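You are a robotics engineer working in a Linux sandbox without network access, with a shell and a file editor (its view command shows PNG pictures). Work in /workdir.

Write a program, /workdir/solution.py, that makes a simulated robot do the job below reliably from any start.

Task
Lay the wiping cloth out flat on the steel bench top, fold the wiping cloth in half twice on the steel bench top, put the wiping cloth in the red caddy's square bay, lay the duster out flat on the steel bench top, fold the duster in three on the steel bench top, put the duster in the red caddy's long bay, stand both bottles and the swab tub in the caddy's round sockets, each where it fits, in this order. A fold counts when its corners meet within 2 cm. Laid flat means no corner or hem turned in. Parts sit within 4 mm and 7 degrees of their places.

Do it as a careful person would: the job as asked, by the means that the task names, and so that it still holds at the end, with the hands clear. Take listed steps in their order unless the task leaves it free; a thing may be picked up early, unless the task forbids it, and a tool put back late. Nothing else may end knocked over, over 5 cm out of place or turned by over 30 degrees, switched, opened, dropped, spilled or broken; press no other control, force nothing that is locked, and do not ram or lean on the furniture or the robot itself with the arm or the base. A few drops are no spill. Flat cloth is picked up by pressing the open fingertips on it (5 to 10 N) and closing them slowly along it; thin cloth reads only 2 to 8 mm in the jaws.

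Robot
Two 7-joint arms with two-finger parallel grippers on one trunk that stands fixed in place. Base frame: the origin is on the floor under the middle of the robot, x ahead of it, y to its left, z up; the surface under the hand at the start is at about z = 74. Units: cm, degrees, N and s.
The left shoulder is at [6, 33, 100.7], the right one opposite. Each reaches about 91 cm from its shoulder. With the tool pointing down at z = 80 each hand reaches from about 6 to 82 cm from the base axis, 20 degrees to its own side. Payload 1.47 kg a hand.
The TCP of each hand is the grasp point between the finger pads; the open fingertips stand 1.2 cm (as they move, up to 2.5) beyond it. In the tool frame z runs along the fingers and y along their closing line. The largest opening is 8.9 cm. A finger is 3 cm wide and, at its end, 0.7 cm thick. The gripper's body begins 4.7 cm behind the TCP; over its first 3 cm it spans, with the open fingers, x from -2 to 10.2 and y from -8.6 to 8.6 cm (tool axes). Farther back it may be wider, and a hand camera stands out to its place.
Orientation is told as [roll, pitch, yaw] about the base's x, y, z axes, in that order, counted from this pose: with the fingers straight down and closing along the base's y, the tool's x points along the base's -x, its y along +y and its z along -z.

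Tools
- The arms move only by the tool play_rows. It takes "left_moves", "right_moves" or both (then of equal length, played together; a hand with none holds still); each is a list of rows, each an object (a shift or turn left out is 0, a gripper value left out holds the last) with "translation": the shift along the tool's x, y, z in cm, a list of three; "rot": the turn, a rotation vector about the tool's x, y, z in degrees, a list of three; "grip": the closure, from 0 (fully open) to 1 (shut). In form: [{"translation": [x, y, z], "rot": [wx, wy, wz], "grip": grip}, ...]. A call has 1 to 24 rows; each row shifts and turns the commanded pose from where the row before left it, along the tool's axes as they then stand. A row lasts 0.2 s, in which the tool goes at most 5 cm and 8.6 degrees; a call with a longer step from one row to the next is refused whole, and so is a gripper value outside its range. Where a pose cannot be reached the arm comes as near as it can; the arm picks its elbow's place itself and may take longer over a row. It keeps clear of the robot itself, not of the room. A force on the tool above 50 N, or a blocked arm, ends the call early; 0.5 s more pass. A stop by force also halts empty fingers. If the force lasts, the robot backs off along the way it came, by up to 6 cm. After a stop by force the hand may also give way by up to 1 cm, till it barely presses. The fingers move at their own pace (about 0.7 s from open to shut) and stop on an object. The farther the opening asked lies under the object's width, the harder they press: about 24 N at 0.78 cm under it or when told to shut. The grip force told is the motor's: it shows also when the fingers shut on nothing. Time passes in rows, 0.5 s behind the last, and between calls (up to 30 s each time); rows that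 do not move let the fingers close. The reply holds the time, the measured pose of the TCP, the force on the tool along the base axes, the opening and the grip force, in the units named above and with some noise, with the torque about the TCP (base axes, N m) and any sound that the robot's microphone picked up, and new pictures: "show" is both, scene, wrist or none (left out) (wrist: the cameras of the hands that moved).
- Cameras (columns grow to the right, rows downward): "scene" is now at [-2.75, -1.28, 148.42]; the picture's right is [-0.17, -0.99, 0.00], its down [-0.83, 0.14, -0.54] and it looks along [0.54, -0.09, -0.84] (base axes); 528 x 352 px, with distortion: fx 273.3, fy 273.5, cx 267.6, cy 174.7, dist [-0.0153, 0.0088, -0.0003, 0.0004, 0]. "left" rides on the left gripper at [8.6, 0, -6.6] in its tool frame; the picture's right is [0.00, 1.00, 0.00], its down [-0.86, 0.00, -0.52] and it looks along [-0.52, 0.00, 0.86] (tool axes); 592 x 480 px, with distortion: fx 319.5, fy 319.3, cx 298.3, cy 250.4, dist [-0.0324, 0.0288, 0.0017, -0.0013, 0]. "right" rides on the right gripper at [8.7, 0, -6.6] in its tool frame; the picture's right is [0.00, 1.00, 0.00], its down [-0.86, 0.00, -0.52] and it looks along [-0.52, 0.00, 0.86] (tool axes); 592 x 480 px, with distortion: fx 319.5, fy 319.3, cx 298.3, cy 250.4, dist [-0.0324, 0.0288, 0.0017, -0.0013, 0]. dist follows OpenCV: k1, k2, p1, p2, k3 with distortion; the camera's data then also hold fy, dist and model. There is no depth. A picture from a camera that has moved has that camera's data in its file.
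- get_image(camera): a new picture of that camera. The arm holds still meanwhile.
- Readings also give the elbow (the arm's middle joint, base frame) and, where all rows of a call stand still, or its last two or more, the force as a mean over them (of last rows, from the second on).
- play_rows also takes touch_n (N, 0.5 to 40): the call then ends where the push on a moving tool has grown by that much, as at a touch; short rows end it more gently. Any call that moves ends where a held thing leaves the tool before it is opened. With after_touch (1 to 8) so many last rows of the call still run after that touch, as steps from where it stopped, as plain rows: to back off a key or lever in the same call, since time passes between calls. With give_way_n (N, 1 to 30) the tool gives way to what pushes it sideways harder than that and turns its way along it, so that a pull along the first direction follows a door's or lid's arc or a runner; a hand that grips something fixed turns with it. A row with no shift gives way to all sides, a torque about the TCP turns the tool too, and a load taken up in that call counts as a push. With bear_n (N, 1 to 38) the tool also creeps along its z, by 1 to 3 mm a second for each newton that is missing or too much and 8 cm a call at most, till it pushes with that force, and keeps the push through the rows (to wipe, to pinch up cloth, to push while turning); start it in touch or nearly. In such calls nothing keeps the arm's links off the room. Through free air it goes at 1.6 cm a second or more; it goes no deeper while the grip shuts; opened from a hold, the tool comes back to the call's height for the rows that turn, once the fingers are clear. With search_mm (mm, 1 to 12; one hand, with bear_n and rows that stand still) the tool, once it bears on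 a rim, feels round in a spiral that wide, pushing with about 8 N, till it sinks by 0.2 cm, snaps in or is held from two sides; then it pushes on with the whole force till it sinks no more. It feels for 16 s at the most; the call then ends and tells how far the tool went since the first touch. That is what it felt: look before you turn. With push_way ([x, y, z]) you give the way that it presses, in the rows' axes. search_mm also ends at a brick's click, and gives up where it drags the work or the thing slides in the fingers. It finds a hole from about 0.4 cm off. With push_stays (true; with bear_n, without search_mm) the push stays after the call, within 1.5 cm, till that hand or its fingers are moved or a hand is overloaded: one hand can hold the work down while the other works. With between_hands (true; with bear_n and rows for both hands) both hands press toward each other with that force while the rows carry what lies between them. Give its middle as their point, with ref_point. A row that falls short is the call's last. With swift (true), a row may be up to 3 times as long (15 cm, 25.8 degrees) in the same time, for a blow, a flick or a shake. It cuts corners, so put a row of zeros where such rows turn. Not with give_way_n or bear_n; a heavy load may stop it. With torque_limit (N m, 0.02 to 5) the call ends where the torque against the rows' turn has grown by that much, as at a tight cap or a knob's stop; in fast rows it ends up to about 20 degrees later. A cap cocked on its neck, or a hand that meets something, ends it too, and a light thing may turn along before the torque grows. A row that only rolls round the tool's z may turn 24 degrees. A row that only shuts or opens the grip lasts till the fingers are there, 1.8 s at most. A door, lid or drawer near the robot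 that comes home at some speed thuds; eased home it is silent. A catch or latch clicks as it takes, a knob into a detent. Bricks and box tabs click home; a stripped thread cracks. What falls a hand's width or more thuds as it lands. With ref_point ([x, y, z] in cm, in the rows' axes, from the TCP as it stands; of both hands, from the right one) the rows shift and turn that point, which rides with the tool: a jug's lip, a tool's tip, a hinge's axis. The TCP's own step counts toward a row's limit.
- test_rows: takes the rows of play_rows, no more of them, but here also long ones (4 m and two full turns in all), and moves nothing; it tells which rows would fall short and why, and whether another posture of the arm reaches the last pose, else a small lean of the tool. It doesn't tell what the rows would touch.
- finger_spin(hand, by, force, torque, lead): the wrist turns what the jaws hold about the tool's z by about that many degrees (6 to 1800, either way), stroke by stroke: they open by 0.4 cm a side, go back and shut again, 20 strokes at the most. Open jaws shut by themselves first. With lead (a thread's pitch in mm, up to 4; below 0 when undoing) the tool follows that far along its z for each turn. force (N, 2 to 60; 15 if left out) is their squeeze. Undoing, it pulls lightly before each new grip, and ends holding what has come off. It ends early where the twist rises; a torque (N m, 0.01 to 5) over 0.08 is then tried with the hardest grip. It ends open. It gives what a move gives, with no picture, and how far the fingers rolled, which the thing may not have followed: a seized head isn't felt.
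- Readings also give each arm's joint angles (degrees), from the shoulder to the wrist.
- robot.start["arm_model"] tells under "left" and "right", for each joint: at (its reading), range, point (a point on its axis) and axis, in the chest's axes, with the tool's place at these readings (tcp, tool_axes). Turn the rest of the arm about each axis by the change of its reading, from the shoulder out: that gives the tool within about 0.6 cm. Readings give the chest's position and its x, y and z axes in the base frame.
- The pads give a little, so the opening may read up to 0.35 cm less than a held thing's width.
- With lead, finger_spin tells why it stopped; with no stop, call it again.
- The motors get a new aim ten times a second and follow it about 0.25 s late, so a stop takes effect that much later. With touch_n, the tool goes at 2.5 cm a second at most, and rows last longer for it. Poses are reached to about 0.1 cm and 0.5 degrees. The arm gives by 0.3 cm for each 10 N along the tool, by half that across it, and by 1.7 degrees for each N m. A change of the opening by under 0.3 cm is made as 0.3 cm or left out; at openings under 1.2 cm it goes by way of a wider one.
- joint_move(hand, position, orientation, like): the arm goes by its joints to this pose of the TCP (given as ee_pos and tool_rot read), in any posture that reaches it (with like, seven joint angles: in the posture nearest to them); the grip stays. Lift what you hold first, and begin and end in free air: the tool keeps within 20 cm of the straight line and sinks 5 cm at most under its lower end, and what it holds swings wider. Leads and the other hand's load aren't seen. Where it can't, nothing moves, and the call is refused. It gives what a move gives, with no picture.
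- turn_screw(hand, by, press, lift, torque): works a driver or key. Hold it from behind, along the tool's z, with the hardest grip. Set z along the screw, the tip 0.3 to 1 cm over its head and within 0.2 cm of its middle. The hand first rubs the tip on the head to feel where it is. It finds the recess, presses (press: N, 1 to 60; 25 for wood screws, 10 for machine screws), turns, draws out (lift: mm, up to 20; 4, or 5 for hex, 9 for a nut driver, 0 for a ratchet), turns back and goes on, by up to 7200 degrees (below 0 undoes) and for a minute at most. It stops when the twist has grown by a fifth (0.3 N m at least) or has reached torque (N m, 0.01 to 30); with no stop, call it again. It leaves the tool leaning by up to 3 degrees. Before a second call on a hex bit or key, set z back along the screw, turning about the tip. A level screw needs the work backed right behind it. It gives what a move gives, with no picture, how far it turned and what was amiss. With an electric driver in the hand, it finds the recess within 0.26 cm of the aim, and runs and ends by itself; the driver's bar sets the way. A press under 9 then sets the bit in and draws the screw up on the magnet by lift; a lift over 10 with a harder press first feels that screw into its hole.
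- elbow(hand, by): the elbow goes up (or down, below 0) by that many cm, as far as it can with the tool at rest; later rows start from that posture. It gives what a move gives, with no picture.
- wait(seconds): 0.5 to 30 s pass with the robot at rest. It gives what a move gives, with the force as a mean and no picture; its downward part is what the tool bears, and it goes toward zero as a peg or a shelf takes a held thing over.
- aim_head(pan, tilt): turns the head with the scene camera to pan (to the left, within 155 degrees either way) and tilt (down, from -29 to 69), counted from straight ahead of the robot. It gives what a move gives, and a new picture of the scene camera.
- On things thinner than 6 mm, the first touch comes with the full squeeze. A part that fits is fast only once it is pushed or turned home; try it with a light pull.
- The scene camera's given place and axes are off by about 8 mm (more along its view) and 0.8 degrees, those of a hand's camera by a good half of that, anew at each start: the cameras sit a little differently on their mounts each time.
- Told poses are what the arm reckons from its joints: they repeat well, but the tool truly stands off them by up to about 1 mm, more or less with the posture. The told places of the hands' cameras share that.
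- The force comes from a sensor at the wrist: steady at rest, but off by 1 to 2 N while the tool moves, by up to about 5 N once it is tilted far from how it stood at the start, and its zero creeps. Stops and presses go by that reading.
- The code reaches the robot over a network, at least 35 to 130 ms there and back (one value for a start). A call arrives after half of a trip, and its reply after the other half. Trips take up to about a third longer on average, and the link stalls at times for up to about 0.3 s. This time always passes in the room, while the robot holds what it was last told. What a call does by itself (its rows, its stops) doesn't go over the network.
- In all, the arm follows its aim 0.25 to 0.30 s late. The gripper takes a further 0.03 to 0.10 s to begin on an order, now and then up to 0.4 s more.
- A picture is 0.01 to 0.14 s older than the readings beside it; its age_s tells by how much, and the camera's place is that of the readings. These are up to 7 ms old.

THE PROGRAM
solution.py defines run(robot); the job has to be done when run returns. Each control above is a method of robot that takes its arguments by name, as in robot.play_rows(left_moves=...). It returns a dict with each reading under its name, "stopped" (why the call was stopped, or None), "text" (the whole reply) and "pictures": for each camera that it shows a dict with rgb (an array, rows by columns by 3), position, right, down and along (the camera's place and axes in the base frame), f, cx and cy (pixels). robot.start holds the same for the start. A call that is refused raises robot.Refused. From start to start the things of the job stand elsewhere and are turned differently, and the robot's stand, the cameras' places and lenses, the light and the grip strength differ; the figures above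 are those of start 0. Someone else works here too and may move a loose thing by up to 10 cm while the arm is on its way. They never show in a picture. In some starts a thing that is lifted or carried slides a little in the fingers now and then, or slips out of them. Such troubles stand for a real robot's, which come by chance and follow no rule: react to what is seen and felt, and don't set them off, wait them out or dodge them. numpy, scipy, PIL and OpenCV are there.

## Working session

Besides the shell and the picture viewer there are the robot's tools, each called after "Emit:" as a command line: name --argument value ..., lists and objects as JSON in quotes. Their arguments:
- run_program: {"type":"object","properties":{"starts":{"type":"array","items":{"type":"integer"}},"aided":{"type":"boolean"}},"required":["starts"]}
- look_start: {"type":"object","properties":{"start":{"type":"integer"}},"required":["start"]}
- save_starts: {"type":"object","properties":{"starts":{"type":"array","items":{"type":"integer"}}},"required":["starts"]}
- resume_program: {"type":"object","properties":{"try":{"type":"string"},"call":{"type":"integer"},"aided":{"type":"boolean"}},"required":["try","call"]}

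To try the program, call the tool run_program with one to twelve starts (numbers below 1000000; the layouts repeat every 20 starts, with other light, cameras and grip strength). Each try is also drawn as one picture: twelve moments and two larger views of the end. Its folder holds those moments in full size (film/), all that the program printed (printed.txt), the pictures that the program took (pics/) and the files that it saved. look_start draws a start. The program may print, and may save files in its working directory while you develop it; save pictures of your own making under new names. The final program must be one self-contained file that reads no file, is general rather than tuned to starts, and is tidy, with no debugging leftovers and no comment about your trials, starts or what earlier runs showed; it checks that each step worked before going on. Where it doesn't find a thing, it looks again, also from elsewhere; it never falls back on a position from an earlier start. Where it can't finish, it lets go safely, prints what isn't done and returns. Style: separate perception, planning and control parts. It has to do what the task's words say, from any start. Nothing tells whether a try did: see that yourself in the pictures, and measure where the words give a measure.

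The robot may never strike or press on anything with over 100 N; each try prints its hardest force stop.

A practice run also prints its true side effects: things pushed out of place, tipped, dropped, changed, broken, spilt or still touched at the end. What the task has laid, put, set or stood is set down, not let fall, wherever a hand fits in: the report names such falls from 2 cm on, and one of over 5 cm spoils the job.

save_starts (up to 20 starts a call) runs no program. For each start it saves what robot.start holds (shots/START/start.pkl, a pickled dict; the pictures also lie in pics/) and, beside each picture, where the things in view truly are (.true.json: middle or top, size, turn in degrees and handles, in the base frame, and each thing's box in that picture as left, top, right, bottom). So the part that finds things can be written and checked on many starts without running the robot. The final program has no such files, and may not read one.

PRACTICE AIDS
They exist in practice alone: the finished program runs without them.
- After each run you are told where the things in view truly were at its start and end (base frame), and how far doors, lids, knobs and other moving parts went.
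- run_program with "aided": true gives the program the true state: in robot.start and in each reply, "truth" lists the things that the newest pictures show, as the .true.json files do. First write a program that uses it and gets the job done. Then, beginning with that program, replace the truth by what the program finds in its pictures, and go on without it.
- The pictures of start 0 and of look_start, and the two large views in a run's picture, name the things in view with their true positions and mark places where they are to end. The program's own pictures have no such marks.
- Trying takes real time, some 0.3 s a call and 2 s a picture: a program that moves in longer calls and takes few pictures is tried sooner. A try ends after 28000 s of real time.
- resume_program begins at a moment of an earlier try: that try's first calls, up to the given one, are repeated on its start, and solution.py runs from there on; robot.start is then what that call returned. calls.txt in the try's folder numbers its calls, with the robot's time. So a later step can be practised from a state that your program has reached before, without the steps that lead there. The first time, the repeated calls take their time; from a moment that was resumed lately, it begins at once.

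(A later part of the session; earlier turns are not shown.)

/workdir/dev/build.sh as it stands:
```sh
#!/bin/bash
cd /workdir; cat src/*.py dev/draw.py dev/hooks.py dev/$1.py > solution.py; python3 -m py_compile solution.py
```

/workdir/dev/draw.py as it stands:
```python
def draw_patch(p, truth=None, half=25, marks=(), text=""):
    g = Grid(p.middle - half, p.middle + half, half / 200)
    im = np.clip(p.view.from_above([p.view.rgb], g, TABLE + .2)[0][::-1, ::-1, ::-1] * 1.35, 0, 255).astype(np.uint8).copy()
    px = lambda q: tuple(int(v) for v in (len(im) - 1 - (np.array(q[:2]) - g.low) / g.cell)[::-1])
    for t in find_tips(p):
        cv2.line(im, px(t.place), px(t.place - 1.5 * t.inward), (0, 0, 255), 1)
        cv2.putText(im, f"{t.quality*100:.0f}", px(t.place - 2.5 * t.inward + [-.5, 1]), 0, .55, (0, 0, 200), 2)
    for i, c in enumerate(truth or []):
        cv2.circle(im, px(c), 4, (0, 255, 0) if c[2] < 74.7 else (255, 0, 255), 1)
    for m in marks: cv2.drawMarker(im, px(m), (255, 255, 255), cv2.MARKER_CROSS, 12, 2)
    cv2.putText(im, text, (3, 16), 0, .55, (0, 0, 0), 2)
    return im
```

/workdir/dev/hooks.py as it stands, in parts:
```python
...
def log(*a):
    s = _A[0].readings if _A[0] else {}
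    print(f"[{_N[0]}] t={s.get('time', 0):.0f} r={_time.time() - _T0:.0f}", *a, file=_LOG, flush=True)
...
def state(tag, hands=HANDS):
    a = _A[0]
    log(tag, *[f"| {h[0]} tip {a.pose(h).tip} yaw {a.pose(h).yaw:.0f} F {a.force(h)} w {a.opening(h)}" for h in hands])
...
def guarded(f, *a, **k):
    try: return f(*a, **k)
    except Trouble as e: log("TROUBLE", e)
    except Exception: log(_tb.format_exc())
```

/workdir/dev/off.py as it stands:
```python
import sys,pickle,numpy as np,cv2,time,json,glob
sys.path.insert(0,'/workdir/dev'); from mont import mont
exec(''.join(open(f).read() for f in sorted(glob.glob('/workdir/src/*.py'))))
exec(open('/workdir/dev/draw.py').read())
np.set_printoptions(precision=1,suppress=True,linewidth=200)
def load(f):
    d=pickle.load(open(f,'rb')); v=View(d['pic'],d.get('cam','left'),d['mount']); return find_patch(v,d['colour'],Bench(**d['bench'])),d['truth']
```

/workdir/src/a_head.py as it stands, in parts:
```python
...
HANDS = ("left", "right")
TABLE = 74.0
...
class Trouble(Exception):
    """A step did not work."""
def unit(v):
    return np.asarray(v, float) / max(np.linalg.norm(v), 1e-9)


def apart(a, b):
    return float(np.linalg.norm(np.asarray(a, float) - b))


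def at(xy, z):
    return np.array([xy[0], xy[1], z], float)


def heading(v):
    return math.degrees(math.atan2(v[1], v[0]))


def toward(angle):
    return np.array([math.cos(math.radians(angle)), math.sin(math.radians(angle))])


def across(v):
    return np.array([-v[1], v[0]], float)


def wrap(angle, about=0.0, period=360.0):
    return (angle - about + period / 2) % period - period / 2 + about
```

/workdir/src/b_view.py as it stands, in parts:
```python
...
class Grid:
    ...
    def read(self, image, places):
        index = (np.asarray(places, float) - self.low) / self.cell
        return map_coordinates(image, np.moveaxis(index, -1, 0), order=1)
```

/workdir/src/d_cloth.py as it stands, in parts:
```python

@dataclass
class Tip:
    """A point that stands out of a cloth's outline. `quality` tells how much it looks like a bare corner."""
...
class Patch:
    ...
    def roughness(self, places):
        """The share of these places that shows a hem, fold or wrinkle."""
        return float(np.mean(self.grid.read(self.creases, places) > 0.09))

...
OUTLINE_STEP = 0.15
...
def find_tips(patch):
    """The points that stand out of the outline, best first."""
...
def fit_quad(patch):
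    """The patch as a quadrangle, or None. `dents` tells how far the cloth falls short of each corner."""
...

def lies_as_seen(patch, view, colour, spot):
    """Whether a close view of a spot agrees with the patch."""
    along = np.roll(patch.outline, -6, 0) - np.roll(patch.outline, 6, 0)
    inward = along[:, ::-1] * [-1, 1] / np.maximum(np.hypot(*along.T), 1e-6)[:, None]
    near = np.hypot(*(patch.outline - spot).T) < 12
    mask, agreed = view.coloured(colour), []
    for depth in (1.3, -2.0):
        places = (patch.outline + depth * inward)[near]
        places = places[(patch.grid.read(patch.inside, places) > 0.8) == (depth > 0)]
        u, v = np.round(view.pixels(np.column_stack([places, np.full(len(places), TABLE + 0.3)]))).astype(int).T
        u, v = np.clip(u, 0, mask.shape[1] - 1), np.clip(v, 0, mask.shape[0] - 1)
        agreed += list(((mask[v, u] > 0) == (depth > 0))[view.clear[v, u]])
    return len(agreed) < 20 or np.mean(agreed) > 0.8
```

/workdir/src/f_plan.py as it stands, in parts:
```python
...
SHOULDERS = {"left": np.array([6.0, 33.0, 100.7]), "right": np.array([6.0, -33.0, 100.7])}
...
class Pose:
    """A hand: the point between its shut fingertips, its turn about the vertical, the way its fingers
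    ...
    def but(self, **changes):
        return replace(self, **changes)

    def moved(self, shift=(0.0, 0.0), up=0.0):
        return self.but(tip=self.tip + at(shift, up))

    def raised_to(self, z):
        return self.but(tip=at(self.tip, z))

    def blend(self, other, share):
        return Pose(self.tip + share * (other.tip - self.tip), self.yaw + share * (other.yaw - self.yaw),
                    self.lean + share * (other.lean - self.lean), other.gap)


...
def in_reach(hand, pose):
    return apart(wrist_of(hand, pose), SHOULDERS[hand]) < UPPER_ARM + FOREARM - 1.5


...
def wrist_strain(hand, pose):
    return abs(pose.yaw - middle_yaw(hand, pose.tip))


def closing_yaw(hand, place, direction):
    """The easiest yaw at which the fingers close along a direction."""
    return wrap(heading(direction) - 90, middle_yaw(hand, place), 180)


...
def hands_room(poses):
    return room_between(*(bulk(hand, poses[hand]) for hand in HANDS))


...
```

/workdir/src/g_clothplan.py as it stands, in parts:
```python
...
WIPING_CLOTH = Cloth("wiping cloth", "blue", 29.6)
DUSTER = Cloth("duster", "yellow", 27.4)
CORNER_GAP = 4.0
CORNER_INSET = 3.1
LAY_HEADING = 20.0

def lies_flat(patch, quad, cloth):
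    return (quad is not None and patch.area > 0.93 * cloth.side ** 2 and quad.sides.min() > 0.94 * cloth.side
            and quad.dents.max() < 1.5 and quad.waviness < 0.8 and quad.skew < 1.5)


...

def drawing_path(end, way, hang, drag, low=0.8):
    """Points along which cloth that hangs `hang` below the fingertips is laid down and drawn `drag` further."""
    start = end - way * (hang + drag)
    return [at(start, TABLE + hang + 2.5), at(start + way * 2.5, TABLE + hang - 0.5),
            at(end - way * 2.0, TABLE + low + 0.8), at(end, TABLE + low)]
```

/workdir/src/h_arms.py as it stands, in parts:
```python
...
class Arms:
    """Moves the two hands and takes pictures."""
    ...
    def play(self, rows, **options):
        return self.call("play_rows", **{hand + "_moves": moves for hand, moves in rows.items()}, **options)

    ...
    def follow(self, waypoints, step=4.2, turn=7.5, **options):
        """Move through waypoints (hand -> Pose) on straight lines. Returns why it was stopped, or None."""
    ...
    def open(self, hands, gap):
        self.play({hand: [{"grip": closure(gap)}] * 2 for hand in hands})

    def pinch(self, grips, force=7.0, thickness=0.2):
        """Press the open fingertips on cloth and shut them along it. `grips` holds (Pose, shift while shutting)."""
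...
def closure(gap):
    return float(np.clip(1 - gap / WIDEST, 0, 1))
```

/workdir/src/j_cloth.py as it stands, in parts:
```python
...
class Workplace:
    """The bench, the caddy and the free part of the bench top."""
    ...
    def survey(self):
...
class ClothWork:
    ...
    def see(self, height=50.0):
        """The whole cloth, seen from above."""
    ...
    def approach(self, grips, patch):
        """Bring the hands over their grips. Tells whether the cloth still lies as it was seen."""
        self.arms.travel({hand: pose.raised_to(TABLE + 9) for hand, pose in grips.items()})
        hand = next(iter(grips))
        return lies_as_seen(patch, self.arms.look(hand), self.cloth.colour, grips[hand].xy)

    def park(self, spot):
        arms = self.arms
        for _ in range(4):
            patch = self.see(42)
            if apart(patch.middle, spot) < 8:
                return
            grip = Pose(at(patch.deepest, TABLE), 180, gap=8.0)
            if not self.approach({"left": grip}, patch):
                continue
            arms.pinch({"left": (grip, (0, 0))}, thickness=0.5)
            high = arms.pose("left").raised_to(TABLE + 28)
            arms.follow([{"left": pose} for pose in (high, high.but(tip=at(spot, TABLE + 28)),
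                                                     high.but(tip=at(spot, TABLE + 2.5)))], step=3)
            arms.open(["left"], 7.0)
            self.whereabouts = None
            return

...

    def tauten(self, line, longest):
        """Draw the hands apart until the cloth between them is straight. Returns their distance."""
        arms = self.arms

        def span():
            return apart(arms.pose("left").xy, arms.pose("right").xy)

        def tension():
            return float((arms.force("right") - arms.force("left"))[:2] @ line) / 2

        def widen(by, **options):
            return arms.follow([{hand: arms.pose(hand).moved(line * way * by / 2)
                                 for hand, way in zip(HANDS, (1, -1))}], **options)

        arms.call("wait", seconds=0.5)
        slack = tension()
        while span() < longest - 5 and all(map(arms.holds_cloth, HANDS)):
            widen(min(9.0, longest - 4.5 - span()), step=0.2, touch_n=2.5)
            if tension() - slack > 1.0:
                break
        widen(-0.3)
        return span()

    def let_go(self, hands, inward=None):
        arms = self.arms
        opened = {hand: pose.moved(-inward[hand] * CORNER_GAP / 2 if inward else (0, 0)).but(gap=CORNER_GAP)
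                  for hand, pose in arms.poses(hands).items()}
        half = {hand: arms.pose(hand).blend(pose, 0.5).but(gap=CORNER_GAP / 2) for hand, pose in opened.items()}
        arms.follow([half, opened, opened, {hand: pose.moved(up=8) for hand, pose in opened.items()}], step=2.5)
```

```bash
cd /workdir; python3 - <<'EOF'
s=open('src/g_clothplan.py').read()
i=s.index('@dataclass\nclass Spread'); j=s.index('def drawing_path')
s=s[:i]+'''def pinch_poses(hand, spot, direction, gap):
    """The poses in reach that pinch at a spot along a direction with both fingertips level."""
    yaw = closing_yaw(hand, spot, direction)
    poses = [Pose(at(spot, TABLE), yaw + half, lean * toward(yaw), gap)
             for half in (0, -180, 180) for lean in (0, 6, -6, 12, -12, 20, -20)]
    return [pose for pose in poses if wrist_strain(hand, pose) < 155 and in_reach(hand, pose.moved(up=9))]


def easiest_grips(choices, later=lambda hand, pose: pose):
    """One pose a hand from its choices, or None. `later` tells how the hand will stand at the end."""
    def effort(hand, pose):
        strain = wrist_strain(hand, later(hand, pose))
        return max(strain, wrist_strain(hand, pose)) + 8 * apart(pose.lean, 0) + 1000 * (strain > 155)

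    options = [dict(zip(choices, poses)) for poses in itertools.product(*choices.values())]
    for effort_sum, k in sorted((sum(effort(*item) for item in poses.items()), k) for k, poses in enumerate(options)):
        if effort_sum < 1000 and (len(choices) == 1 or hands_room(options[k]) > 1.2):
            return options[k]
    return None


@dataclass
class Spread:
    """The tips that the hands take, their grips, their turns in the air and the way in which they then draw."""
    tips: dict
    grips: dict
    turns: dict
    way: np.ndarray


def rim_between(patch, a, b):
    steps = abs(a.index - b.index)
    return min(steps, len(patch.outline) - steps) * OUTLINE_STEP


def spread_choices(patch, quad, cloth):
    """Pairs of tips with how much they promise to open the cloth."""
    if quad is not None and patch.area > 0.78 * cloth.side ** 2:
        tips = quad_tips(patch, quad)
        return [(a.quality * b.quality, a, b) for a, b in zip(tips, tips[1:] + tips[:1])]
    choices = []
    for a, b in itertools.combinations(find_tips(patch), 2):
        span = apart(a.place, b.place) / cloth.side
        hem = abs(rim_between(patch, a, b) / cloth.side - 1) < 0.25
        fit = 0.5 if span > 1.04 else (1.0 if hem else 0.7) * min(1.0, 0.35 + span)
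        choices.append(((0.1 + a.quality) * (0.1 + b.quality) * fit, a, b))
    return choices


def plan_spread(patch, quad, cloth, centre):
    for _, a, b in sorted(spread_choices(patch, quad, cloth), key=lambda choice: -choice[0]):
        tips = dict(zip(HANDS, sorted((a, b), key=lambda tip: -tip.place[1])))
        spots = {hand: tip.place + CORNER_INSET * tip.inward for hand, tip in tips.items()}
        line = unit(spots["left"] - spots["right"])
        if apart(*spots.values()) < 10 or line[1] < 0.2:
            continue
        way = toward(LAY_HEADING) * np.sign((patch.middle - a.place) @ across(line) + 1e-6)
        swing = LAY_HEADING + 90 - heading(line)
        out = {"left": toward(LAY_HEADING + 90), "right": toward(LAY_HEADING - 90)}
        turns = {hand: swing + wrap(heading(out[hand] + way) - heading(-tip.inward) - swing)
                 for hand, tip in tips.items()}
        grips = easiest_grips(
            {hand: pinch_poses(hand, spots[hand], toward(heading(tip.inward) + CORNER_SLANT), CORNER_GAP) for hand, tip in tips.items()},
            lambda hand, pose: Pose(at(centre + 12 * out[hand], TABLE), pose.yaw + turns[hand]))
        if grips:
            return Spread(tips, grips, turns, way)
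    return None


'''+s[j:]
s=s.replace("CORNER_INSET = 3.1\n","CORNER_INSET = 4.0\nCORNER_SLANT = 0\nCORNER_SHIFT = 0\n")
open('src/g_clothplan.py','w').write(s)

s=open('src/d_cloth.py').read()
s=s.replace('''def lies_as_seen''','''def quad_tips(patch, quad):
    """The tips of a cloth that lies almost open."""
    tips = []
    for corner, dent in zip(quad.corners, quad.dents):
        inward = unit(quad.middle - corner)
        place = corner + max(dent - 0.2, 0) * inward
        fan = [place + r * toward(heading(inward) + a) for r in np.arange(1.2, 5.5, 0.3) for a in range(-30, 31, 10)]
        quality = math.exp(-dent / 2.5) * (1 - 0.6 * min(1.0, 2.5 * patch.roughness(fan)))
        tips.append(Tip(place, inward, int(np.hypot(*(patch.outline - place).T).argmin()), quality))
    return tips


def lies_as_seen''')
open('src/d_cloth.py','w').write(s)

s=open('src/j_cloth.py').read()
i=s.index('    def park(self'); j=s.index('    def tauten')
s=s[:i]+'''    def carry_heap(self, patch, spot):
        """Pinch a crumpled cloth in its thickest part and set it down at a spot."""
        arms = self.arms
        grips = easiest_grips({"left": pinch_poses("left", patch.deepest, across(patch.deepest - SHOULDERS["left"][:2]), 8.0)})
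        if grips is None:
            raise Trouble(f"the {self.cloth.name} is out of reach")
        if self.approach(grips, patch):
            arms.pinch({"left": (grips["left"], (0, 0))}, thickness=0.5)
            high = arms.pose("left").raised_to(TABLE + 24)
            arms.follow([{"left": high}] + [{"left": Pose(at(spot, TABLE + z), high.yaw)} for z in (24, 2.5)], step=3)
            arms.open(["left"], 7.0)
            self.whereabouts = spot

    def lay_flat(self):
        for attempt in range(self.tries):
            patch = self.see()
            quad = fit_quad(patch)
            if lies_flat(patch, quad, self.cloth):
                return quad
            plan = plan_spread(patch, quad, self.cloth, self.place.centre)
            if plan is None:
                self.carry_heap(patch, self.place.centre)
            elif self.approach(plan.grips, patch):
                self.spread(plan)
        raise Trouble(f"the {self.cloth.name} is not flat")

    def spread(self, plan):
        """Pinch two tips, let the cloth hang taut between them and draw it out over the bench."""
        arms, centre, side = self.arms, self.place.centre, self.cloth.side
        arms.pinch({hand: (plan.grips[hand], tip.inward * CORNER_SHIFT) for hand, tip in plan.tips.items()})
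        if not all(map(arms.holds_cloth, HANDS)):
            return self.let_go({hand: tip.inward for hand, tip in plan.tips.items()})
        held, line = arms.poses(), toward(LAY_HEADING + 90)
        swing = wrap(heading(line) - heading(held["left"].xy - held["right"].xy))
        span = apart(held["left"].xy, held["right"].xy)
        arms.follow([{hand: pose.moved(up=10) for hand, pose in held.items()},
                     side_by_side(at(centre, TABLE + 20), line, span - 0.5,
                                  {hand: pose.yaw + swing for hand, pose in held.items()})], step=3)
        span = self.tauten(line, math.sqrt(2) * side)
        for share in (1.0, 0.6, 0.3, 0.0):
            yaws = {hand: pose.yaw + swing + share * (plan.turns[hand] - swing) for hand, pose in held.items()}
            if hands_room(side_by_side(at(centre, TABLE), line, span, yaws)) > 1.5:
                break
        hang = side - 2 if span < side else 0.75 * side
        path = [side_by_side(point, line, span, yaws)
                for point in drawing_path(centre + plan.way * (hang / 2 - 1), plan.way, hang, 5.0)]
        arms.follow([side_by_side(at(centre, TABLE + hang), line, span, yaws), *path[:1] * 4], step=3)
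        arms.follow(path[1:], step=2.2)
        self.let_go({hand: toward(heading(tip.inward) + yaws[hand] - held[hand].yaw) for hand, tip in plan.tips.items()})
        self.whereabouts = centre

'''+s[j:]
i=s.index('    def let_go')
s=s[:i]+'''    def let_go(self, inward):
        arms = self.arms
        opened = {hand: pose.moved(-inward[hand] * CORNER_GAP / 2).but(gap=CORNER_GAP)
                  for hand, pose in arms.poses(inward).items()}
        half = {hand: arms.pose(hand).blend(pose, 0.5).but(gap=CORNER_GAP / 2) for hand, pose in opened.items()}
        arms.follow([half, opened, opened, {hand: pose.moved(up=8) for hand, pose in opened.items()}], step=2.5)
'''
open('src/j_cloth.py','w').write(s)
s=open('src/f_plan.py').read()
s+='''

def side_by_side(middle, line, span, yaws):
    """Both hands on a line that runs from the right one to the left one; close hands lean apart."""
    lean = float(np.interp(span, [10, 20], [14, 0]))
    return {hand: Pose(middle + at(way * line * span / 2, 0), yaws[hand], -way * lean * line)
            for hand, way in zip(HANDS, (1, -1))}
'''
open('src/f_plan.py','w').write(s)
EOF
cat > dev/m2.py <<'EOF'
_taut = ClothWork.tauten
def _t2(self, *a):
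    r = _taut(self, *a); state(f"taut {r:.1f}"); return r
ClothWork.tauten = _t2
_lg = ClothWork.let_go
REL = ["out"]
def _lg2(self, inward):
    arms = self.arms; hands = list(inward); r = REL[0]
    if r == "out": return _lg(self, inward)
    P = arms.poses(hands)
    if r == "plain":
        arms.open(hands, CORNER_GAP)
    elif r == "reverse":
        arms.follow([{h: p.raised_to(TABLE + .4) for h, p in P.items()}])
        arms.play({h: [{}] * 3 + [{"grip": closure((CORNER_GAP + 1) * k / 6)} for k in range(1, 7)] + [{}] * 2 for h in hands}, bear_n=5)
    elif r == "high":
        arms.follow([{h: p.moved(-inward[h] * 0.2, up=1.7) for h, p in P.items()}]); arms.open(hands, CORNER_GAP + 1)
    arms.follow([{h: p.moved(up=8) for h, p in arms.poses(hands).items()}], step=2.5)
ClothWork.let_go = _lg2
GRIPS = dict(A=(4, 4, 0, 0), B=(3.4, 3, 0, 0), C=(1.3, 4, 0, 0), D=(2.0, 5, 0, 0), E=(4, 4, 0, 1.0), F=(4.0, 3.6, 90, 0))
def setv(g, r):
    global CORNER_INSET, CORNER_GAP, CORNER_SLANT, CORNER_SHIFT
    CORNER_INSET, CORNER_GAP, CORNER_SLANT, CORNER_SHIFT = GRIPS[g]; REL[0] = r
def main(robot):
    arms = Arms(robot); _A[0] = arms; place = Workplace(arms); place.survey()
    S = int(_os.getcwd().split("start")[-1]); k = [0, 1, 2, 3, 4, 6, 7, 8, 13, 14, 15, 16].index(S % 20)
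    d = ClothWork(arms, place, DUSTER); d.carry_heap(d.see(42), np.array([place.bench.near + 36, place.bench.left - 11]))
    w = ClothWork(arms, place, WIPING_CLOTH); n = k * 2
    for step in range(9):
        patch = w.see(); quad = fit_quad(patch)
        g, r = "A", "out"
        if quad is not None and patch.area > .85 * 29.6 ** 2:
            g = "ABCDEF"[n % 6]; r = ["out", "plain", "reverse", "high"][(n // 6 + n) % 4]; n += 1
        setv(g, r); log("VARIANT", g, r)
        plan = plan_spread(patch, quad, w.cloth, place.centre)
        if plan is None: w.carry_heap(patch, place.centre)
        elif w.approach(plan.grips, patch): guarded(w.spread, plan)
    w.see(); log("DONE")
def run(robot): guarded(main, robot)
EOF
dev/build.sh m2; cat > dev/t.py <<'EOF'
exec(open('dev/off.py').read())
for f in sorted(glob.glob('runs/021_start*/dbg/*.pkl')):
    p,t=load(f); t0=time.time(); pl=plan_spread(p,fit_quad(p),WIPING_CLOTH,np.array([44,13.7 if 'start1' in f else 3]))
    print(f[9:],round(time.time()-t0,2),pl and [(round(pl.tips[h].quality,2),round(pl.grips[h].yaw),round(apart(pl.grips[h].lean,0)),round(pl.turns[h])) for h in HANDS])
EOF
python3 dev/t.py
```

```text
start0/dbg/0024.pkl 0.01 [(np.float64(0.77), 178, 0, 67), (np.float64(0.16), 216, 0, -61)]
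start0/dbg/0040.pkl 0.01 [(np.float64(0.91), 174, 0, -19), (np.float64(0.87), 191, 0, 54)]
start0/dbg/0057.pkl 0.01 [(0.8, 62, 0, 3), (0.65, 153, 0, 2)]
start0/dbg/0068.pkl 0.0 [(0.56, 150, 0, 95), (0.59, 243, 0, 92)]
start0/dbg/0084.pkl 0.01 [(np.float64(0.3), 164, 0, 81), (np.float64(0.02), 118, 0, 37)]
start0/dbg/0100.pkl 0.01 [(np.float64(0.49), 64, 0, 1), (np.float64(0.5), 213, 0, -58)]
start0/dbg/0120.pkl 0.01 [(np.float64(0.67), 170, 0, -15), (np.float64(0.47), 251, 0, -6)]
start0/dbg/0138.pkl 0.01 [(0.34, 66, 0, 89), (0.9, 156, 0, 89)]
start1/dbg/0024.pkl 0.01 None
start1/dbg/0039.pkl 0.01 [(np.float64(0.98), 135, 0, 20), (np.float64(0.82), 192, 20, 53)]
start1/dbg/0054.pkl 0.01 [(np.float64(0.55), 199, 6, 46), (np.float64(1.0), 246, 0, 89)]
start1/dbg/0070.pkl 0.01 [(np.float64(0.98), 169, 0, -14), (np.float64(0.86), 170, 0, 75)]
start1/dbg/0089.pkl 0.01 [(np.float64(0.88), 112, 0, -47), (np.float64(0.52), 223, 0, -68)]
start1/dbg/0107.pkl 0.01 [(0.41, 57, 0, 98), (0.96, 159, 20, 86)]
start1/dbg/0126.pkl 0.01 [(np.float64(0.61), 107, 0, -42), (np.float64(0.34), 227, 0, -72)]
start1/dbg/0141.pkl 0.01 [(np.float64(0.08), 257, 0, -12), (np.float64(0.11), 207, 0, -52)]
start7/dbg/0024.pkl 0.01 None
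start7/dbg/0040.pkl 0.01 [(np.float64(0.98), 158, 0, -3), (np.float64(0.67), 180, 0, 65)]
start7/dbg/0057.pkl 0.01 [(0.86, 58, 0, 7), (0.65, 150, 0, 5)]
start7/dbg/0068.pkl 0.01 [(0.65, 145, 0, 10), (0.37, 241, 6, 4)]
start7/dbg/0083.pkl 0.0 [(0.67, 154, 0, 91), (0.5, 239, 0, 96)]
start7/dbg/0094.pkl 0.0 [(0.61, 153, 0, 92), (0.64, 240, 0, 95)]
start7/dbg/0110.pkl 0.01 [(np.float64(0.63), 164, 0, 81), (np.float64(0.02), 96, 0, 59)]
start7/dbg/0127.pkl 0.01 [(np.float64(0.59), 168, 0, 77), (np.float64(0.03), 276, 0, 59)]
```

```bash
cd /workdir; python3 - <<'EOF'
s=open('src/g_clothplan.py').read()
s=s.replace("""    for _, a, b in sorted(spread_choices(patch, quad, cloth), key=lambda choice: -choice[0]):
""","""    def worth(choice):
        promise, a, b = choice
        return promise * (0.75 + 0.25 * abs(unit(a.place - b.place) @ toward(LAY_HEADING + 90)))

    for _, a, b in sorted(spread_choices(patch, quad, cloth), key=worth, reverse=True):
""")
open('src/g_clothplan.py','w').write(s)
EOF
dev/build.sh m2
```

```text
(no output)
```

Emit:
run_program --starts '[0,1,2,3,4,6,7,8,13,14,15,16]' --aided true

```text
start 0: the program did not end by itself; ended at 10798 s after 8502 calls; force stops 0; side effects: wc wiper is still touched; picture: runs/022_start0/film.png
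truly, at the start (base frame, cm): wiping cloth middle [32.4, 20.4, 75.8], its own corners [[28.6, 28.5, 74.2], [30.3, 18.9, 74.1], [39.1, 6.9, 74.1], [39.1, 27.9, 74.1]], 34% lying open; steel bench top top [56.0, -10.0, 74.0], turned -90.0 degrees; red caddy's square bay top [34.4, -38.0, 74.4], turned -90.0 degrees; duster middle [56.7, 19.1, 75.8], its own corners [[55.7, 29.6, 74.5], [56.5, 20.4, 74.1], [58.2, 7.1, 74.1], [54.9, 22.5, 77.9]], 24% lying open; red caddy's long bay top [40.5, -54.1, 74.4], turned -90.0 degrees; degreaser bottle middle [67.1, -54.5, 79.8], turned -174.0 degrees; swab tub middle [69.4, -25.1, 77.8], turned 173.0 degrees; primer bottle middle [79.9, -36.3, 79.0], turned -106.0 degrees; caddy middle [40.5, -44.5, 75.5], turned -90.0 degrees
truly, at the end (base frame, cm): wiping cloth middle [27.6, 37.7, 85.1], its own corners [[31.0, 24.9, 97.2], [28.6, 23.3, 75.4], [17.5, 48.9, 74.6], [28.1, 50.2, 93.5]], 29% lying open; steel bench top top [56.0, -10.0, 74.0], turned -90.0 degrees; red caddy's square bay top [34.4, -38.0, 74.4], turned -90.0 degrees; duster middle [54.7, 42.7, 75.6], its own corners [[54.5, 51.2, 75.2], [54.3, 42.4, 74.5], [54.1, 40.3, 74.4], [44.6, 38.5, 74.4]], 23% lying open; red caddy's long bay top [40.5, -54.1, 74.4], turned -90.0 degrees; swab tub middle [69.4, -25.1, 77.8], turned 173.0 degrees; primer bottle middle [79.9, -36.3, 79.0], turned -106.0 degrees

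start 1: the program ran to its end; ended at 6378 s after 4915 calls; force stops 0; side effects: none; picture: runs/022_start1/film.png
truly, at the start (base frame, cm): wiping cloth middle [31.9, 41.5, 75.7], its own corners [[30.4, 50.2, 74.1], [28.0, 41.1, 74.1], [34.7, 30.1, 74.1], [44.9, 46.2, 74.1]], 35% lying open; steel bench top top [56.0, 10.0, 74.0], turned -90.0 degrees; red caddy's square bay top [34.4, -18.0, 74.4], turned -90.0 degrees; duster middle [57.6, 39.7, 76.0], its own corners [[57.4, 48.3, 74.3], [57.0, 40.3, 74.1], [58.4, 28.7, 74.1], [58.3, 43.8, 77.0]], 21% lying open; red caddy's long bay top [40.5, -34.1, 74.4], turned -90.0 degrees; degreaser bottle middle [64.6, -10.3, 79.8], turned -61.0 degrees; swab tub middle [71.3, -32.7, 77.8], turned 142.0 degrees; primer bottle middle [74.4, -11.6, 79.0], turned 49.0 degrees
truly, at the end (base frame, cm): wiping cloth middle [40.9, 11.5, 74.6], its own corners [[50.3, -3.7, 74.8], [52.2, 23.6, 74.1], [31.5, 22.4, 74.2], [38.0, -1.9, 75.7]], 67% lying open; steel bench top top [56.0, 10.0, 74.0], turned -90.0 degrees; red caddy's square bay top [34.4, -18.0, 74.4], turned -90.0 degrees; duster middle [56.3, 61.9, 76.0], its own corners [[59.2, 68.5, 75.2], [63.1, 62.4, 74.3], [55.1, 60.2, 74.1], [56.2, 64.1, 78.6]], 19% lying open; red caddy's long bay top [40.5, -34.1, 74.4], turned -90.0 degrees; degreaser bottle middle [64.6, -10.3, 79.8], turned -61.0 degrees; swab tub middle [71.3, -32.7, 77.8], turned 142.0 degrees; primer bottle middle [74.4, -11.6, 79.0], turned 49.0 degrees; caddy middle [40.5, -24.5, 75.5], turned -90.0 degrees

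start 2: the program ran to its end; ended at 524 s after 314 calls; force stops 1, the hardest at 50 N; side effects: none; picture: runs/022_start2/film.png
truly, at the start (base frame, cm): wiping cloth middle [30.7, 49.4, 75.6], its own corners [[30.5, 57.6, 74.1], [30.5, 49.3, 74.1], [34.3, 38.5, 74.1], [41.5, 54.3, 74.1]], 36% lying open; steel bench top top [56.0, 20.0, 74.0], turned -90.0 degrees; red caddy's square bay top [34.4, -8.0, 74.4], turned -90.0 degrees; duster middle [55.8, 49.6, 75.7], its own corners [[57.7, 58.6, 74.4], [56.5, 50.8, 74.1], [52.8, 38.2, 74.1], [56.4, 52.6, 79.0]], 23% lying open; red caddy's long bay top [40.5, -24.1, 74.4], turned -90.0 degrees; degreaser bottle middle [68.8, -0.8, 79.8], turned -53.0 degrees; swab tub middle [67.6, -21.6, 77.8], turned 80.0 degrees; primer bottle middle [53.3, -38.3, 79.0], turned -143.0 degrees
truly, at the end (base frame, cm): wiping cloth middle [45.8, 24.2, 74.3], its own corners [[27.3, 32.6, 75.0], [39.5, 11.4, 74.1], [61.2, 15.4, 74.1], [51.4, 38.1, 75.0]], 89% lying open; steel bench top top [56.0, 20.0, 74.0], turned -90.0 degrees; red caddy's square bay top [34.4, -8.0, 74.4], turned -90.0 degrees; duster middle [55.7, 75.1, 76.0], its own corners [[56.4, 83.0, 75.8], [56.8, 75.8, 74.1], [55.0, 73.3, 74.2], [54.8, 76.3, 80.0]], 19% lying open; red caddy's long bay top [40.5, -24.1, 74.4], turned -90.0 degrees; degreaser bottle middle [68.8, -0.8, 79.8], turned -53.0 degrees; swab tub middle [67.6, -21.6, 77.8], turned 80.0 degrees; primer bottle middle [53.3, -38.3, 79.0], turned -143.0 degrees; caddy middle [40.5, -14.5, 75.5], turned -90.0 degrees

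start 3: the program ran to its end; ended at 401 s after 241 calls; force stops 0; side effects: none; picture: runs/022_start3/film.png
truly, at the start (base frame, cm): wiping cloth middle [32.1, 29.5, 75.6], its own corners [[29.8, 38.1, 74.1], [27.4, 27.8, 74.1], [32.5, 15.9, 74.1], [43.6, 35.8, 74.1]], 34% lying open; steel bench top top [56.0, 0.0, 74.0], turned -90.0 degrees; red caddy's square bay top [34.4, -28.0, 74.4], turned -90.0 degrees; duster middle [55.9, 25.1, 75.8], its own corners [[54.3, 34.2, 74.5], [55.4, 25.6, 74.1], [55.7, 14.0, 74.1], [56.5, 29.2, 77.5]], 21% lying open; red caddy's long bay top [40.5, -44.1, 74.4], turned -90.0 degrees; degreaser bottle middle [70.7, -11.7, 79.8], turned 52.0 degrees; swab tub middle [71.8, -37.6, 77.8], turned 20.0 degrees; primer bottle middle [70.4, -48.1, 79.0], turned -56.0 degrees; caddy middle [40.5, -34.5, 75.5], turned -90.0 degrees
truly, at the end (base frame, cm): wiping cloth middle [44.8, 2.4, 74.1], its own corners [[27.1, 11.8, 74.8], [35.7, -14.4, 74.1], [62.5, -7.2, 74.1], [54.1, 20.1, 74.1]], 98% lying open; steel bench top top [56.0, 0.0, 74.0], turned -90.0 degrees; red caddy's square bay top [34.4, -28.0, 74.4], turned -90.0 degrees; red caddy's long bay top [40.5, -44.1, 74.4], turned -90.0 degrees; degreaser bottle middle [70.7, -11.7, 79.8], turned 52.0 degrees; swab tub middle [71.8, -37.6, 77.8], turned 20.0 degrees; primer bottle middle [70.4, -48.1, 79.0], turned -56.0 degrees; caddy middle [40.5, -34.5, 75.5], turned -90.0 degrees

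start 4: the program ran to its end; ended at 369 s after 188 calls; force stops 0; side effects: none; picture: runs/022_start4/film.png
truly, at the start (base frame, cm): wiping cloth middle [32.8, 21.4, 75.6], its own corners [[32.2, 30.1, 74.1], [29.7, 20.4, 74.1], [36.2, 10.8, 74.1], [44.6, 25.3, 74.1]], 34% lying open; steel bench top top [56.0, -5.0, 74.0], turned -90.0 degrees; red caddy's square bay top [34.4, -33.0, 74.4], turned -90.0 degrees; duster middle [58.5, 25.3, 76.0], its own corners [[56.0, 34.2, 74.4], [58.0, 25.7, 74.1], [63.1, 16.2, 74.1], [58.7, 27.8, 77.8]], 21% lying open; red caddy's long bay top [40.5, -49.1, 74.4], turned -90.0 degrees; degreaser bottle middle [65.6, -42.7, 79.8], turned 15.0 degrees; swab tub middle [69.0, -20.7, 77.8], turned 69.0 degrees; primer bottle middle [77.8, -24.5, 79.0], turned 47.0 degrees; caddy middle [40.5, -39.5, 75.5], turned -90.0 degrees
truly, at the end (base frame, cm): wiping cloth middle [45.1, 4.3, 74.1], its own corners [[62.9, -4.9, 75.8], [53.4, 21.1, 74.9], [26.8, 13.3, 74.2], [36.7, -12.6, 74.2]], 97% lying open; steel bench top top [56.0, -5.0, 74.0], turned -90.0 degrees; red caddy's square bay top [34.4, -33.0, 74.4], turned -90.0 degrees; duster middle [56.2, 47.6, 76.1], its own corners [[53.5, 55.4, 74.1], [59.8, 46.4, 74.3], [60.3, 46.7, 74.4], [56.2, 49.4, 78.0]], 18% lying open; red caddy's long bay top [40.5, -49.1, 74.4], turned -90.0 degrees; degreaser bottle middle [65.6, -42.7, 79.8], turned 15.0 degrees; swab tub middle [69.0, -20.7, 77.8], turned 69.0 degrees; primer bottle middle [77.8, -24.5, 79.0], turned 47.0 degrees; caddy middle [40.5, -39.5, 75.5], turned -90.0 degrees

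start 6: the program ran to its end; ended at 830 s after 565 calls; force stops 0; side effects: none; picture: runs/022_start6/film.png
truly, at the start (base frame, cm): wiping cloth middle [38.0, 18.5, 75.7], its own corners [[35.0, 26.6, 74.1], [35.2, 17.2, 74.1], [42.5, 8.4, 74.1], [50.5, 24.4, 74.1]], 34% lying open; steel bench top top [61.0, -5.0, 74.0], turned -90.0 degrees; red caddy's square bay top [39.4, -33.0, 74.4], turned -90.0 degrees; duster middle [61.1, 17.4, 75.9], its own corners [[65.5, 25.9, 74.5], [61.7, 17.6, 74.1], [58.6, 7.8, 74.1], [61.7, 20.0, 79.5]], 21% lying open; red caddy's long bay top [45.5, -49.1, 74.4], turned -90.0 degrees; degreaser bottle middle [72.3, -29.5, 79.8], turned 176.0 degrees; swab tub middle [69.2, -13.2, 77.8], turned 158.0 degrees; primer bottle middle [72.5, -40.7, 79.0], turned 174.0 degrees; caddy middle [45.5, -39.5, 75.5], turned -90.0 degrees
truly, at the end (base frame, cm): wiping cloth middle [49.5, 4.2, 74.2], its own corners [[31.0, 13.6, 75.0], [41.7, -13.0, 74.9], [67.9, -4.0, 75.2], [57.6, 20.2, 74.1]], 94% lying open; steel bench top top [61.0, -5.0, 74.0], turned -90.0 degrees; red caddy's square bay top [39.4, -33.0, 74.4], turned -90.0 degrees; duster middle [59.1, 48.9, 76.1], its own corners [[61.1, 56.0, 74.1], [63.7, 45.2, 74.4], [57.9, 47.5, 74.1], [57.8, 52.1, 79.8]], 17% lying open; red caddy's long bay top [45.5, -49.1, 74.4], turned -90.0 degrees; degreaser bottle middle [72.3, -29.5, 79.8], turned 176.0 degrees; swab tub middle [69.2, -13.2, 77.8], turned 158.0 degrees; primer bottle middle [72.5, -40.7, 79.0], turned 174.0 degrees; caddy middle [45.5, -39.5, 75.5], turned -90.0 degrees

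start 7: the program ran to its end; ended at 477 s after 283 calls; force stops 0; side effects: none; picture: runs/022_start7/film.png
truly, at the start (base frame, cm): wiping cloth middle [34.1, 28.5, 75.6], its own corners [[30.1, 36.5, 74.1], [30.6, 27.5, 74.1], [38.3, 17.5, 74.1], [44.2, 35.6, 74.1]], 37% lying open; steel bench top top [56.0, 0.0, 74.0], turned -90.0 degrees; red caddy's square bay top [34.4, -28.0, 74.4], turned -90.0 degrees; duster middle [61.0, 33.0, 75.9], its own corners [[59.3, 42.3, 74.4], [61.1, 33.0, 74.1], [60.6, 22.0, 74.1], [61.5, 35.7, 78.7]], 23% lying open; red caddy's long bay top [40.5, -44.1, 74.4], turned -90.0 degrees; degreaser bottle middle [66.4, -20.7, 79.8], turned 78.0 degrees; swab tub middle [63.3, -32.5, 77.8], turned -108.0 degrees; primer bottle middle [61.8, -48.9, 79.0], turned -147.0 degrees; caddy middle [40.5, -34.5, 75.5], turned -90.0 degrees
truly, at the end (base frame, cm): wiping cloth middle [46.6, 4.8, 74.2], its own corners [[27.5, 13.1, 74.6], [39.2, -13.2, 74.7], [64.1, -4.1, 74.1], [53.1, 19.6, 74.1]], 95% lying open; steel bench top top [56.0, 0.0, 74.0], turned -90.0 degrees; red caddy's square bay top [34.3, -28.2, 74.4], turned -90.0 degrees; duster middle [57.5, 52.0, 76.3], its own corners [[54.6, 59.4, 75.6], [57.8, 51.4, 74.6], [58.5, 50.2, 74.5], [58.9, 54.3, 80.1]], 17% lying open; red caddy's long bay top [40.5, -44.3, 74.4], turned -90.0 degrees; degreaser bottle middle [66.4, -20.7, 79.8], turned 78.0 degrees; swab tub middle [63.3, -32.5, 77.8], turned -108.0 degrees; primer bottle middle [61.8, -48.9, 79.0], turned -147.0 degrees; caddy middle [40.5, -34.7, 75.5], turned -90.0 degrees

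start 8: the program ran to its end; ended at 349 s after 182 calls; force stops 0; side effects: none; picture: runs/022_start8/film.png
truly, at the start (base frame, cm): wiping cloth middle [31.7, 26.9, 75.9], its own corners [[30.5, 35.7, 74.1], [30.3, 26.2, 74.1], [34.8, 16.7, 74.1], [42.2, 31.1, 74.1]], 31% lying open; steel bench top top [56.0, 0.0, 74.0], turned -90.0 degrees; red caddy's square bay top [34.4, -28.0, 74.4], turned -90.0 degrees; duster middle [54.0, 24.2, 75.9], its own corners [[55.7, 33.5, 74.4], [53.5, 24.9, 74.2], [55.0, 13.9, 74.1], [54.6, 27.2, 78.1]], 22% lying open; red caddy's long bay top [40.5, -44.1, 74.4], turned -90.0 degrees; degreaser bottle middle [66.0, -45.6, 79.8], turned 165.0 degrees; swab tub middle [72.6, -22.2, 77.8], turned -99.0 degrees; primer bottle middle [81.6, -29.8, 79.0], turned -12.0 degrees; caddy middle [40.5, -34.5, 75.5], turned -90.0 degrees
truly, at the end (base frame, cm): wiping cloth middle [41.4, 2.6, 74.2], its own corners [[32.6, -16.1, 74.9], [59.2, -5.5, 74.1], [49.7, 21.6, 74.1], [23.7, 10.8, 74.1]], 97% lying open; steel bench top top [56.0, 0.0, 74.0], turned -90.0 degrees; red caddy's square bay top [34.4, -28.0, 74.4], turned -90.0 degrees; duster middle [57.3, 54.5, 75.9], its own corners [[60.9, 60.4, 75.5], [62.9, 53.1, 74.4], [59.0, 46.9, 74.2], [55.3, 54.1, 78.7]], 19% lying open; red caddy's long bay top [40.5, -44.1, 74.4], turned -90.0 degrees; degreaser bottle middle [66.0, -45.6, 79.8], turned 165.0 degrees; swab tub middle [72.6, -22.2, 77.8], turned -99.0 degrees; primer bottle middle [81.6, -29.8, 79.0], turned -12.0 degrees; caddy middle [40.5, -34.5, 75.5], turned -90.0 degrees

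start 13: the program ran to its end; ended at 325 s after 171 calls; force stops 0; side effects: none; picture: runs/022_start13/film.png
truly, at the start (base frame, cm): wiping cloth middle [30.4, 34.8, 75.6], its own corners [[29.2, 43.5, 74.1], [25.8, 34.1, 74.1], [35.4, 24.5, 74.1], [43.5, 39.3, 74.1]], 37% lying open; steel bench top top [56.0, 10.0, 74.0], turned -90.0 degrees; red caddy's square bay top [34.4, -18.0, 74.4], turned -90.0 degrees; duster middle [56.4, 44.2, 75.8], its own corners [[61.9, 51.9, 74.5], [56.2, 44.8, 74.1], [51.5, 35.0, 74.1], [59.7, 47.0, 78.4]], 22% lying open; red caddy's long bay top [40.5, -34.1, 74.4], turned -90.0 degrees; degreaser bottle middle [71.7, -32.5, 79.8], turned 153.0 degrees; swab tub middle [71.8, -6.0, 77.8], turned -151.0 degrees; primer bottle middle [68.5, -23.3, 79.0], turned -180.0 degrees
truly, at the end (base frame, cm): wiping cloth middle [43.3, 13.4, 74.2], its own corners [[25.8, 21.9, 75.7], [34.5, -3.1, 75.9], [61.2, 4.3, 74.1], [51.5, 30.8, 74.1]], 96% lying open; steel bench top top [56.0, 10.0, 74.0], turned -90.0 degrees; red caddy's square bay top [34.3, -18.2, 74.4], turned -90.0 degrees; duster middle [54.6, 64.3, 76.1], its own corners [[61.4, 71.2, 75.8], [54.5, 65.2, 74.1], [52.1, 62.5, 74.1], [57.5, 67.5, 76.7]], 18% lying open; red caddy's long bay top [40.5, -34.3, 74.4], turned -90.0 degrees; degreaser bottle middle [71.7, -32.5, 79.8], turned 153.0 degrees; swab tub middle [71.8, -6.0, 77.8], turned -151.0 degrees; primer bottle middle [68.5, -23.3, 79.0], turned -180.0 degrees; caddy middle [40.5, -24.7, 75.5], turned -90.0 degrees

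start 14: the program ran to its end; ended at 352 s after 192 calls; force stops 0; side effects: none; picture: runs/022_start14/film.png
truly, at the start (base frame, cm): wiping cloth middle [32.6, 29.0, 75.6], its own corners [[32.1, 38.0, 74.1], [29.4, 28.9, 74.1], [36.0, 18.1, 74.2], [43.8, 33.3, 74.1]], 36% lying open; steel bench top top [56.0, 0.0, 74.0], turned -90.0 degrees; red caddy's square bay top [34.4, -28.0, 74.4], turned -90.0 degrees; duster middle [59.5, 29.9, 75.7], its own corners [[59.7, 39.9, 74.3], [58.7, 31.6, 74.2], [57.3, 18.5, 74.1], [59.7, 33.1, 77.6]], 22% lying open; red caddy's long bay top [40.5, -44.1, 74.4], turned -90.0 degrees; degreaser bottle middle [65.3, -48.3, 79.8], turned -27.0 degrees; swab tub middle [65.7, -19.2, 77.8], turned -65.0 degrees; primer bottle middle [75.1, -36.6, 79.0], turned -72.0 degrees; caddy middle [40.5, -34.5, 75.5], turned -90.0 degrees
truly, at the end (base frame, cm): wiping cloth middle [49.8, 3.3, 74.6], its own corners [[56.7, -0.8, 74.1], [53.4, 18.1, 74.3], [35.5, 4.7, 74.1], [46.7, -13.6, 74.4]], 73% lying open; steel bench top top [56.0, 0.0, 74.0], turned -90.0 degrees; red caddy's square bay top [34.4, -28.0, 74.4], turned -90.0 degrees; red caddy's long bay top [40.5, -44.1, 74.4], turned -90.0 degrees; degreaser bottle middle [65.3, -48.3, 79.8], turned -27.0 degrees; swab tub middle [65.7, -19.2, 77.8], turned -65.0 degrees; primer bottle middle [75.1, -36.6, 79.0], turned -72.0 degrees; caddy middle [40.5, -34.5, 75.5], turned -90.0 degrees

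start 15: the program ran to its end; ended at 326 s after 150 calls; force stops 0; side effects: none; picture: runs/022_start15/film.png
truly, at the start (base frame, cm): wiping cloth middle [42.0, 41.5, 75.5], its own corners [[41.5, 50.1, 74.1], [38.3, 40.8, 74.1], [39.2, 26.9, 74.1], [54.4, 43.9, 74.1]], 36% lying open; steel bench top top [66.0, 15.0, 74.0], turned -90.0 degrees; red caddy's square bay top [44.4, -12.9, 74.4], turned -90.0 degrees; duster middle [68.7, 40.3, 75.8], its own corners [[71.8, 49.1, 74.3], [68.8, 40.9, 74.1], [66.5, 29.9, 74.1], [70.5, 43.8, 77.5]], 22% lying open; red caddy's long bay top [50.5, -29.0, 74.4], turned -90.0 degrees; degreaser bottle middle [73.2, -32.6, 79.8], turned -39.0 degrees; swab tub middle [79.9, -0.6, 77.8], turned 35.0 degrees; primer bottle middle [72.6, -17.6, 79.0], turned 81.0 degrees; caddy middle [50.5, -19.5, 75.5], turned -90.0 degrees
truly, at the end (base frame, cm): wiping cloth middle [45.5, 18.0, 74.5], its own corners [[39.8, 26.6, 74.4], [37.7, 5.5, 74.3], [63.7, 11.7, 74.1], [48.6, 34.4, 74.1]], 70% lying open; steel bench top top [66.0, 15.0, 74.0], turned -90.0 degrees; red caddy's square bay top [44.4, -12.9, 74.4], turned -90.0 degrees; duster middle [67.1, 66.6, 75.9], its own corners [[72.6, 72.2, 74.7], [73.9, 65.3, 74.4], [64.5, 65.6, 74.1], [67.2, 69.1, 78.1]], 20% lying open; red caddy's long bay top [50.5, -29.0, 74.4], turned -90.0 degrees; swab tub middle [79.9, -0.6, 77.8], turned 35.0 degrees; primer bottle middle [72.6, -17.6, 79.0], turned 81.0 degrees; caddy middle [50.5, -19.5, 75.5], turned -90.0 degrees

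start 16: the program ran to its end; ended at 374 s after 195 calls; force stops 0; side effects: none; picture: runs/022_start16/film.png
truly, at the start (base frame, cm): wiping cloth middle [39.5, 34.0, 75.8], its own corners [[36.9, 43.0, 74.1], [36.4, 33.5, 74.1], [43.3, 21.7, 74.1], [54.2, 36.7, 74.1]], 37% lying open; steel bench top top [61.0, 10.0, 74.0], turned -90.0 degrees; red caddy's square bay top [39.4, -18.0, 74.4], turned -90.0 degrees; duster middle [64.4, 35.7, 75.9], its own corners [[65.4, 44.9, 74.4], [63.6, 36.3, 74.1], [63.2, 25.4, 74.1], [65.6, 38.8, 78.4]], 21% lying open; red caddy's long bay top [45.5, -34.1, 74.4], turned -90.0 degrees; degreaser bottle middle [77.5, -3.4, 79.8], turned 164.0 degrees; swab tub middle [71.2, -22.8, 77.8], turned 136.0 degrees; primer bottle middle [72.0, -30.5, 79.0], turned 9.0 degrees; caddy middle [45.5, -24.5, 75.5], turned -90.0 degrees
truly, at the end (base frame, cm): wiping cloth middle [50.8, 10.0, 74.8], its own corners [[58.7, 28.0, 74.1], [58.3, 5.1, 74.1], [48.8, -0.2, 74.1], [33.9, 15.0, 74.1]], 71% lying open; steel bench top top [61.0, 10.0, 74.0], turned -90.0 degrees; red caddy's square bay top [39.4, -18.0, 74.4], turned -90.0 degrees; duster middle [62.3, 64.7, 76.3], its own corners [[65.0, 72.7, 74.7], [72.1, 63.7, 74.1], [60.2, 59.9, 74.1], [61.6, 66.3, 80.5]], 19% lying open; red caddy's long bay top [45.5, -34.1, 74.4], turned -90.0 degrees; degreaser bottle middle [77.5, -3.4, 79.8], turned 164.0 degrees; swab tub middle [71.2, -22.8, 77.8], turned 136.0 degrees; primer bottle middle [72.0, -30.5, 79.0], turned 9.0 degrees; caddy middle [45.5, -24.5, 75.5], turned -90.0 degrees
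```

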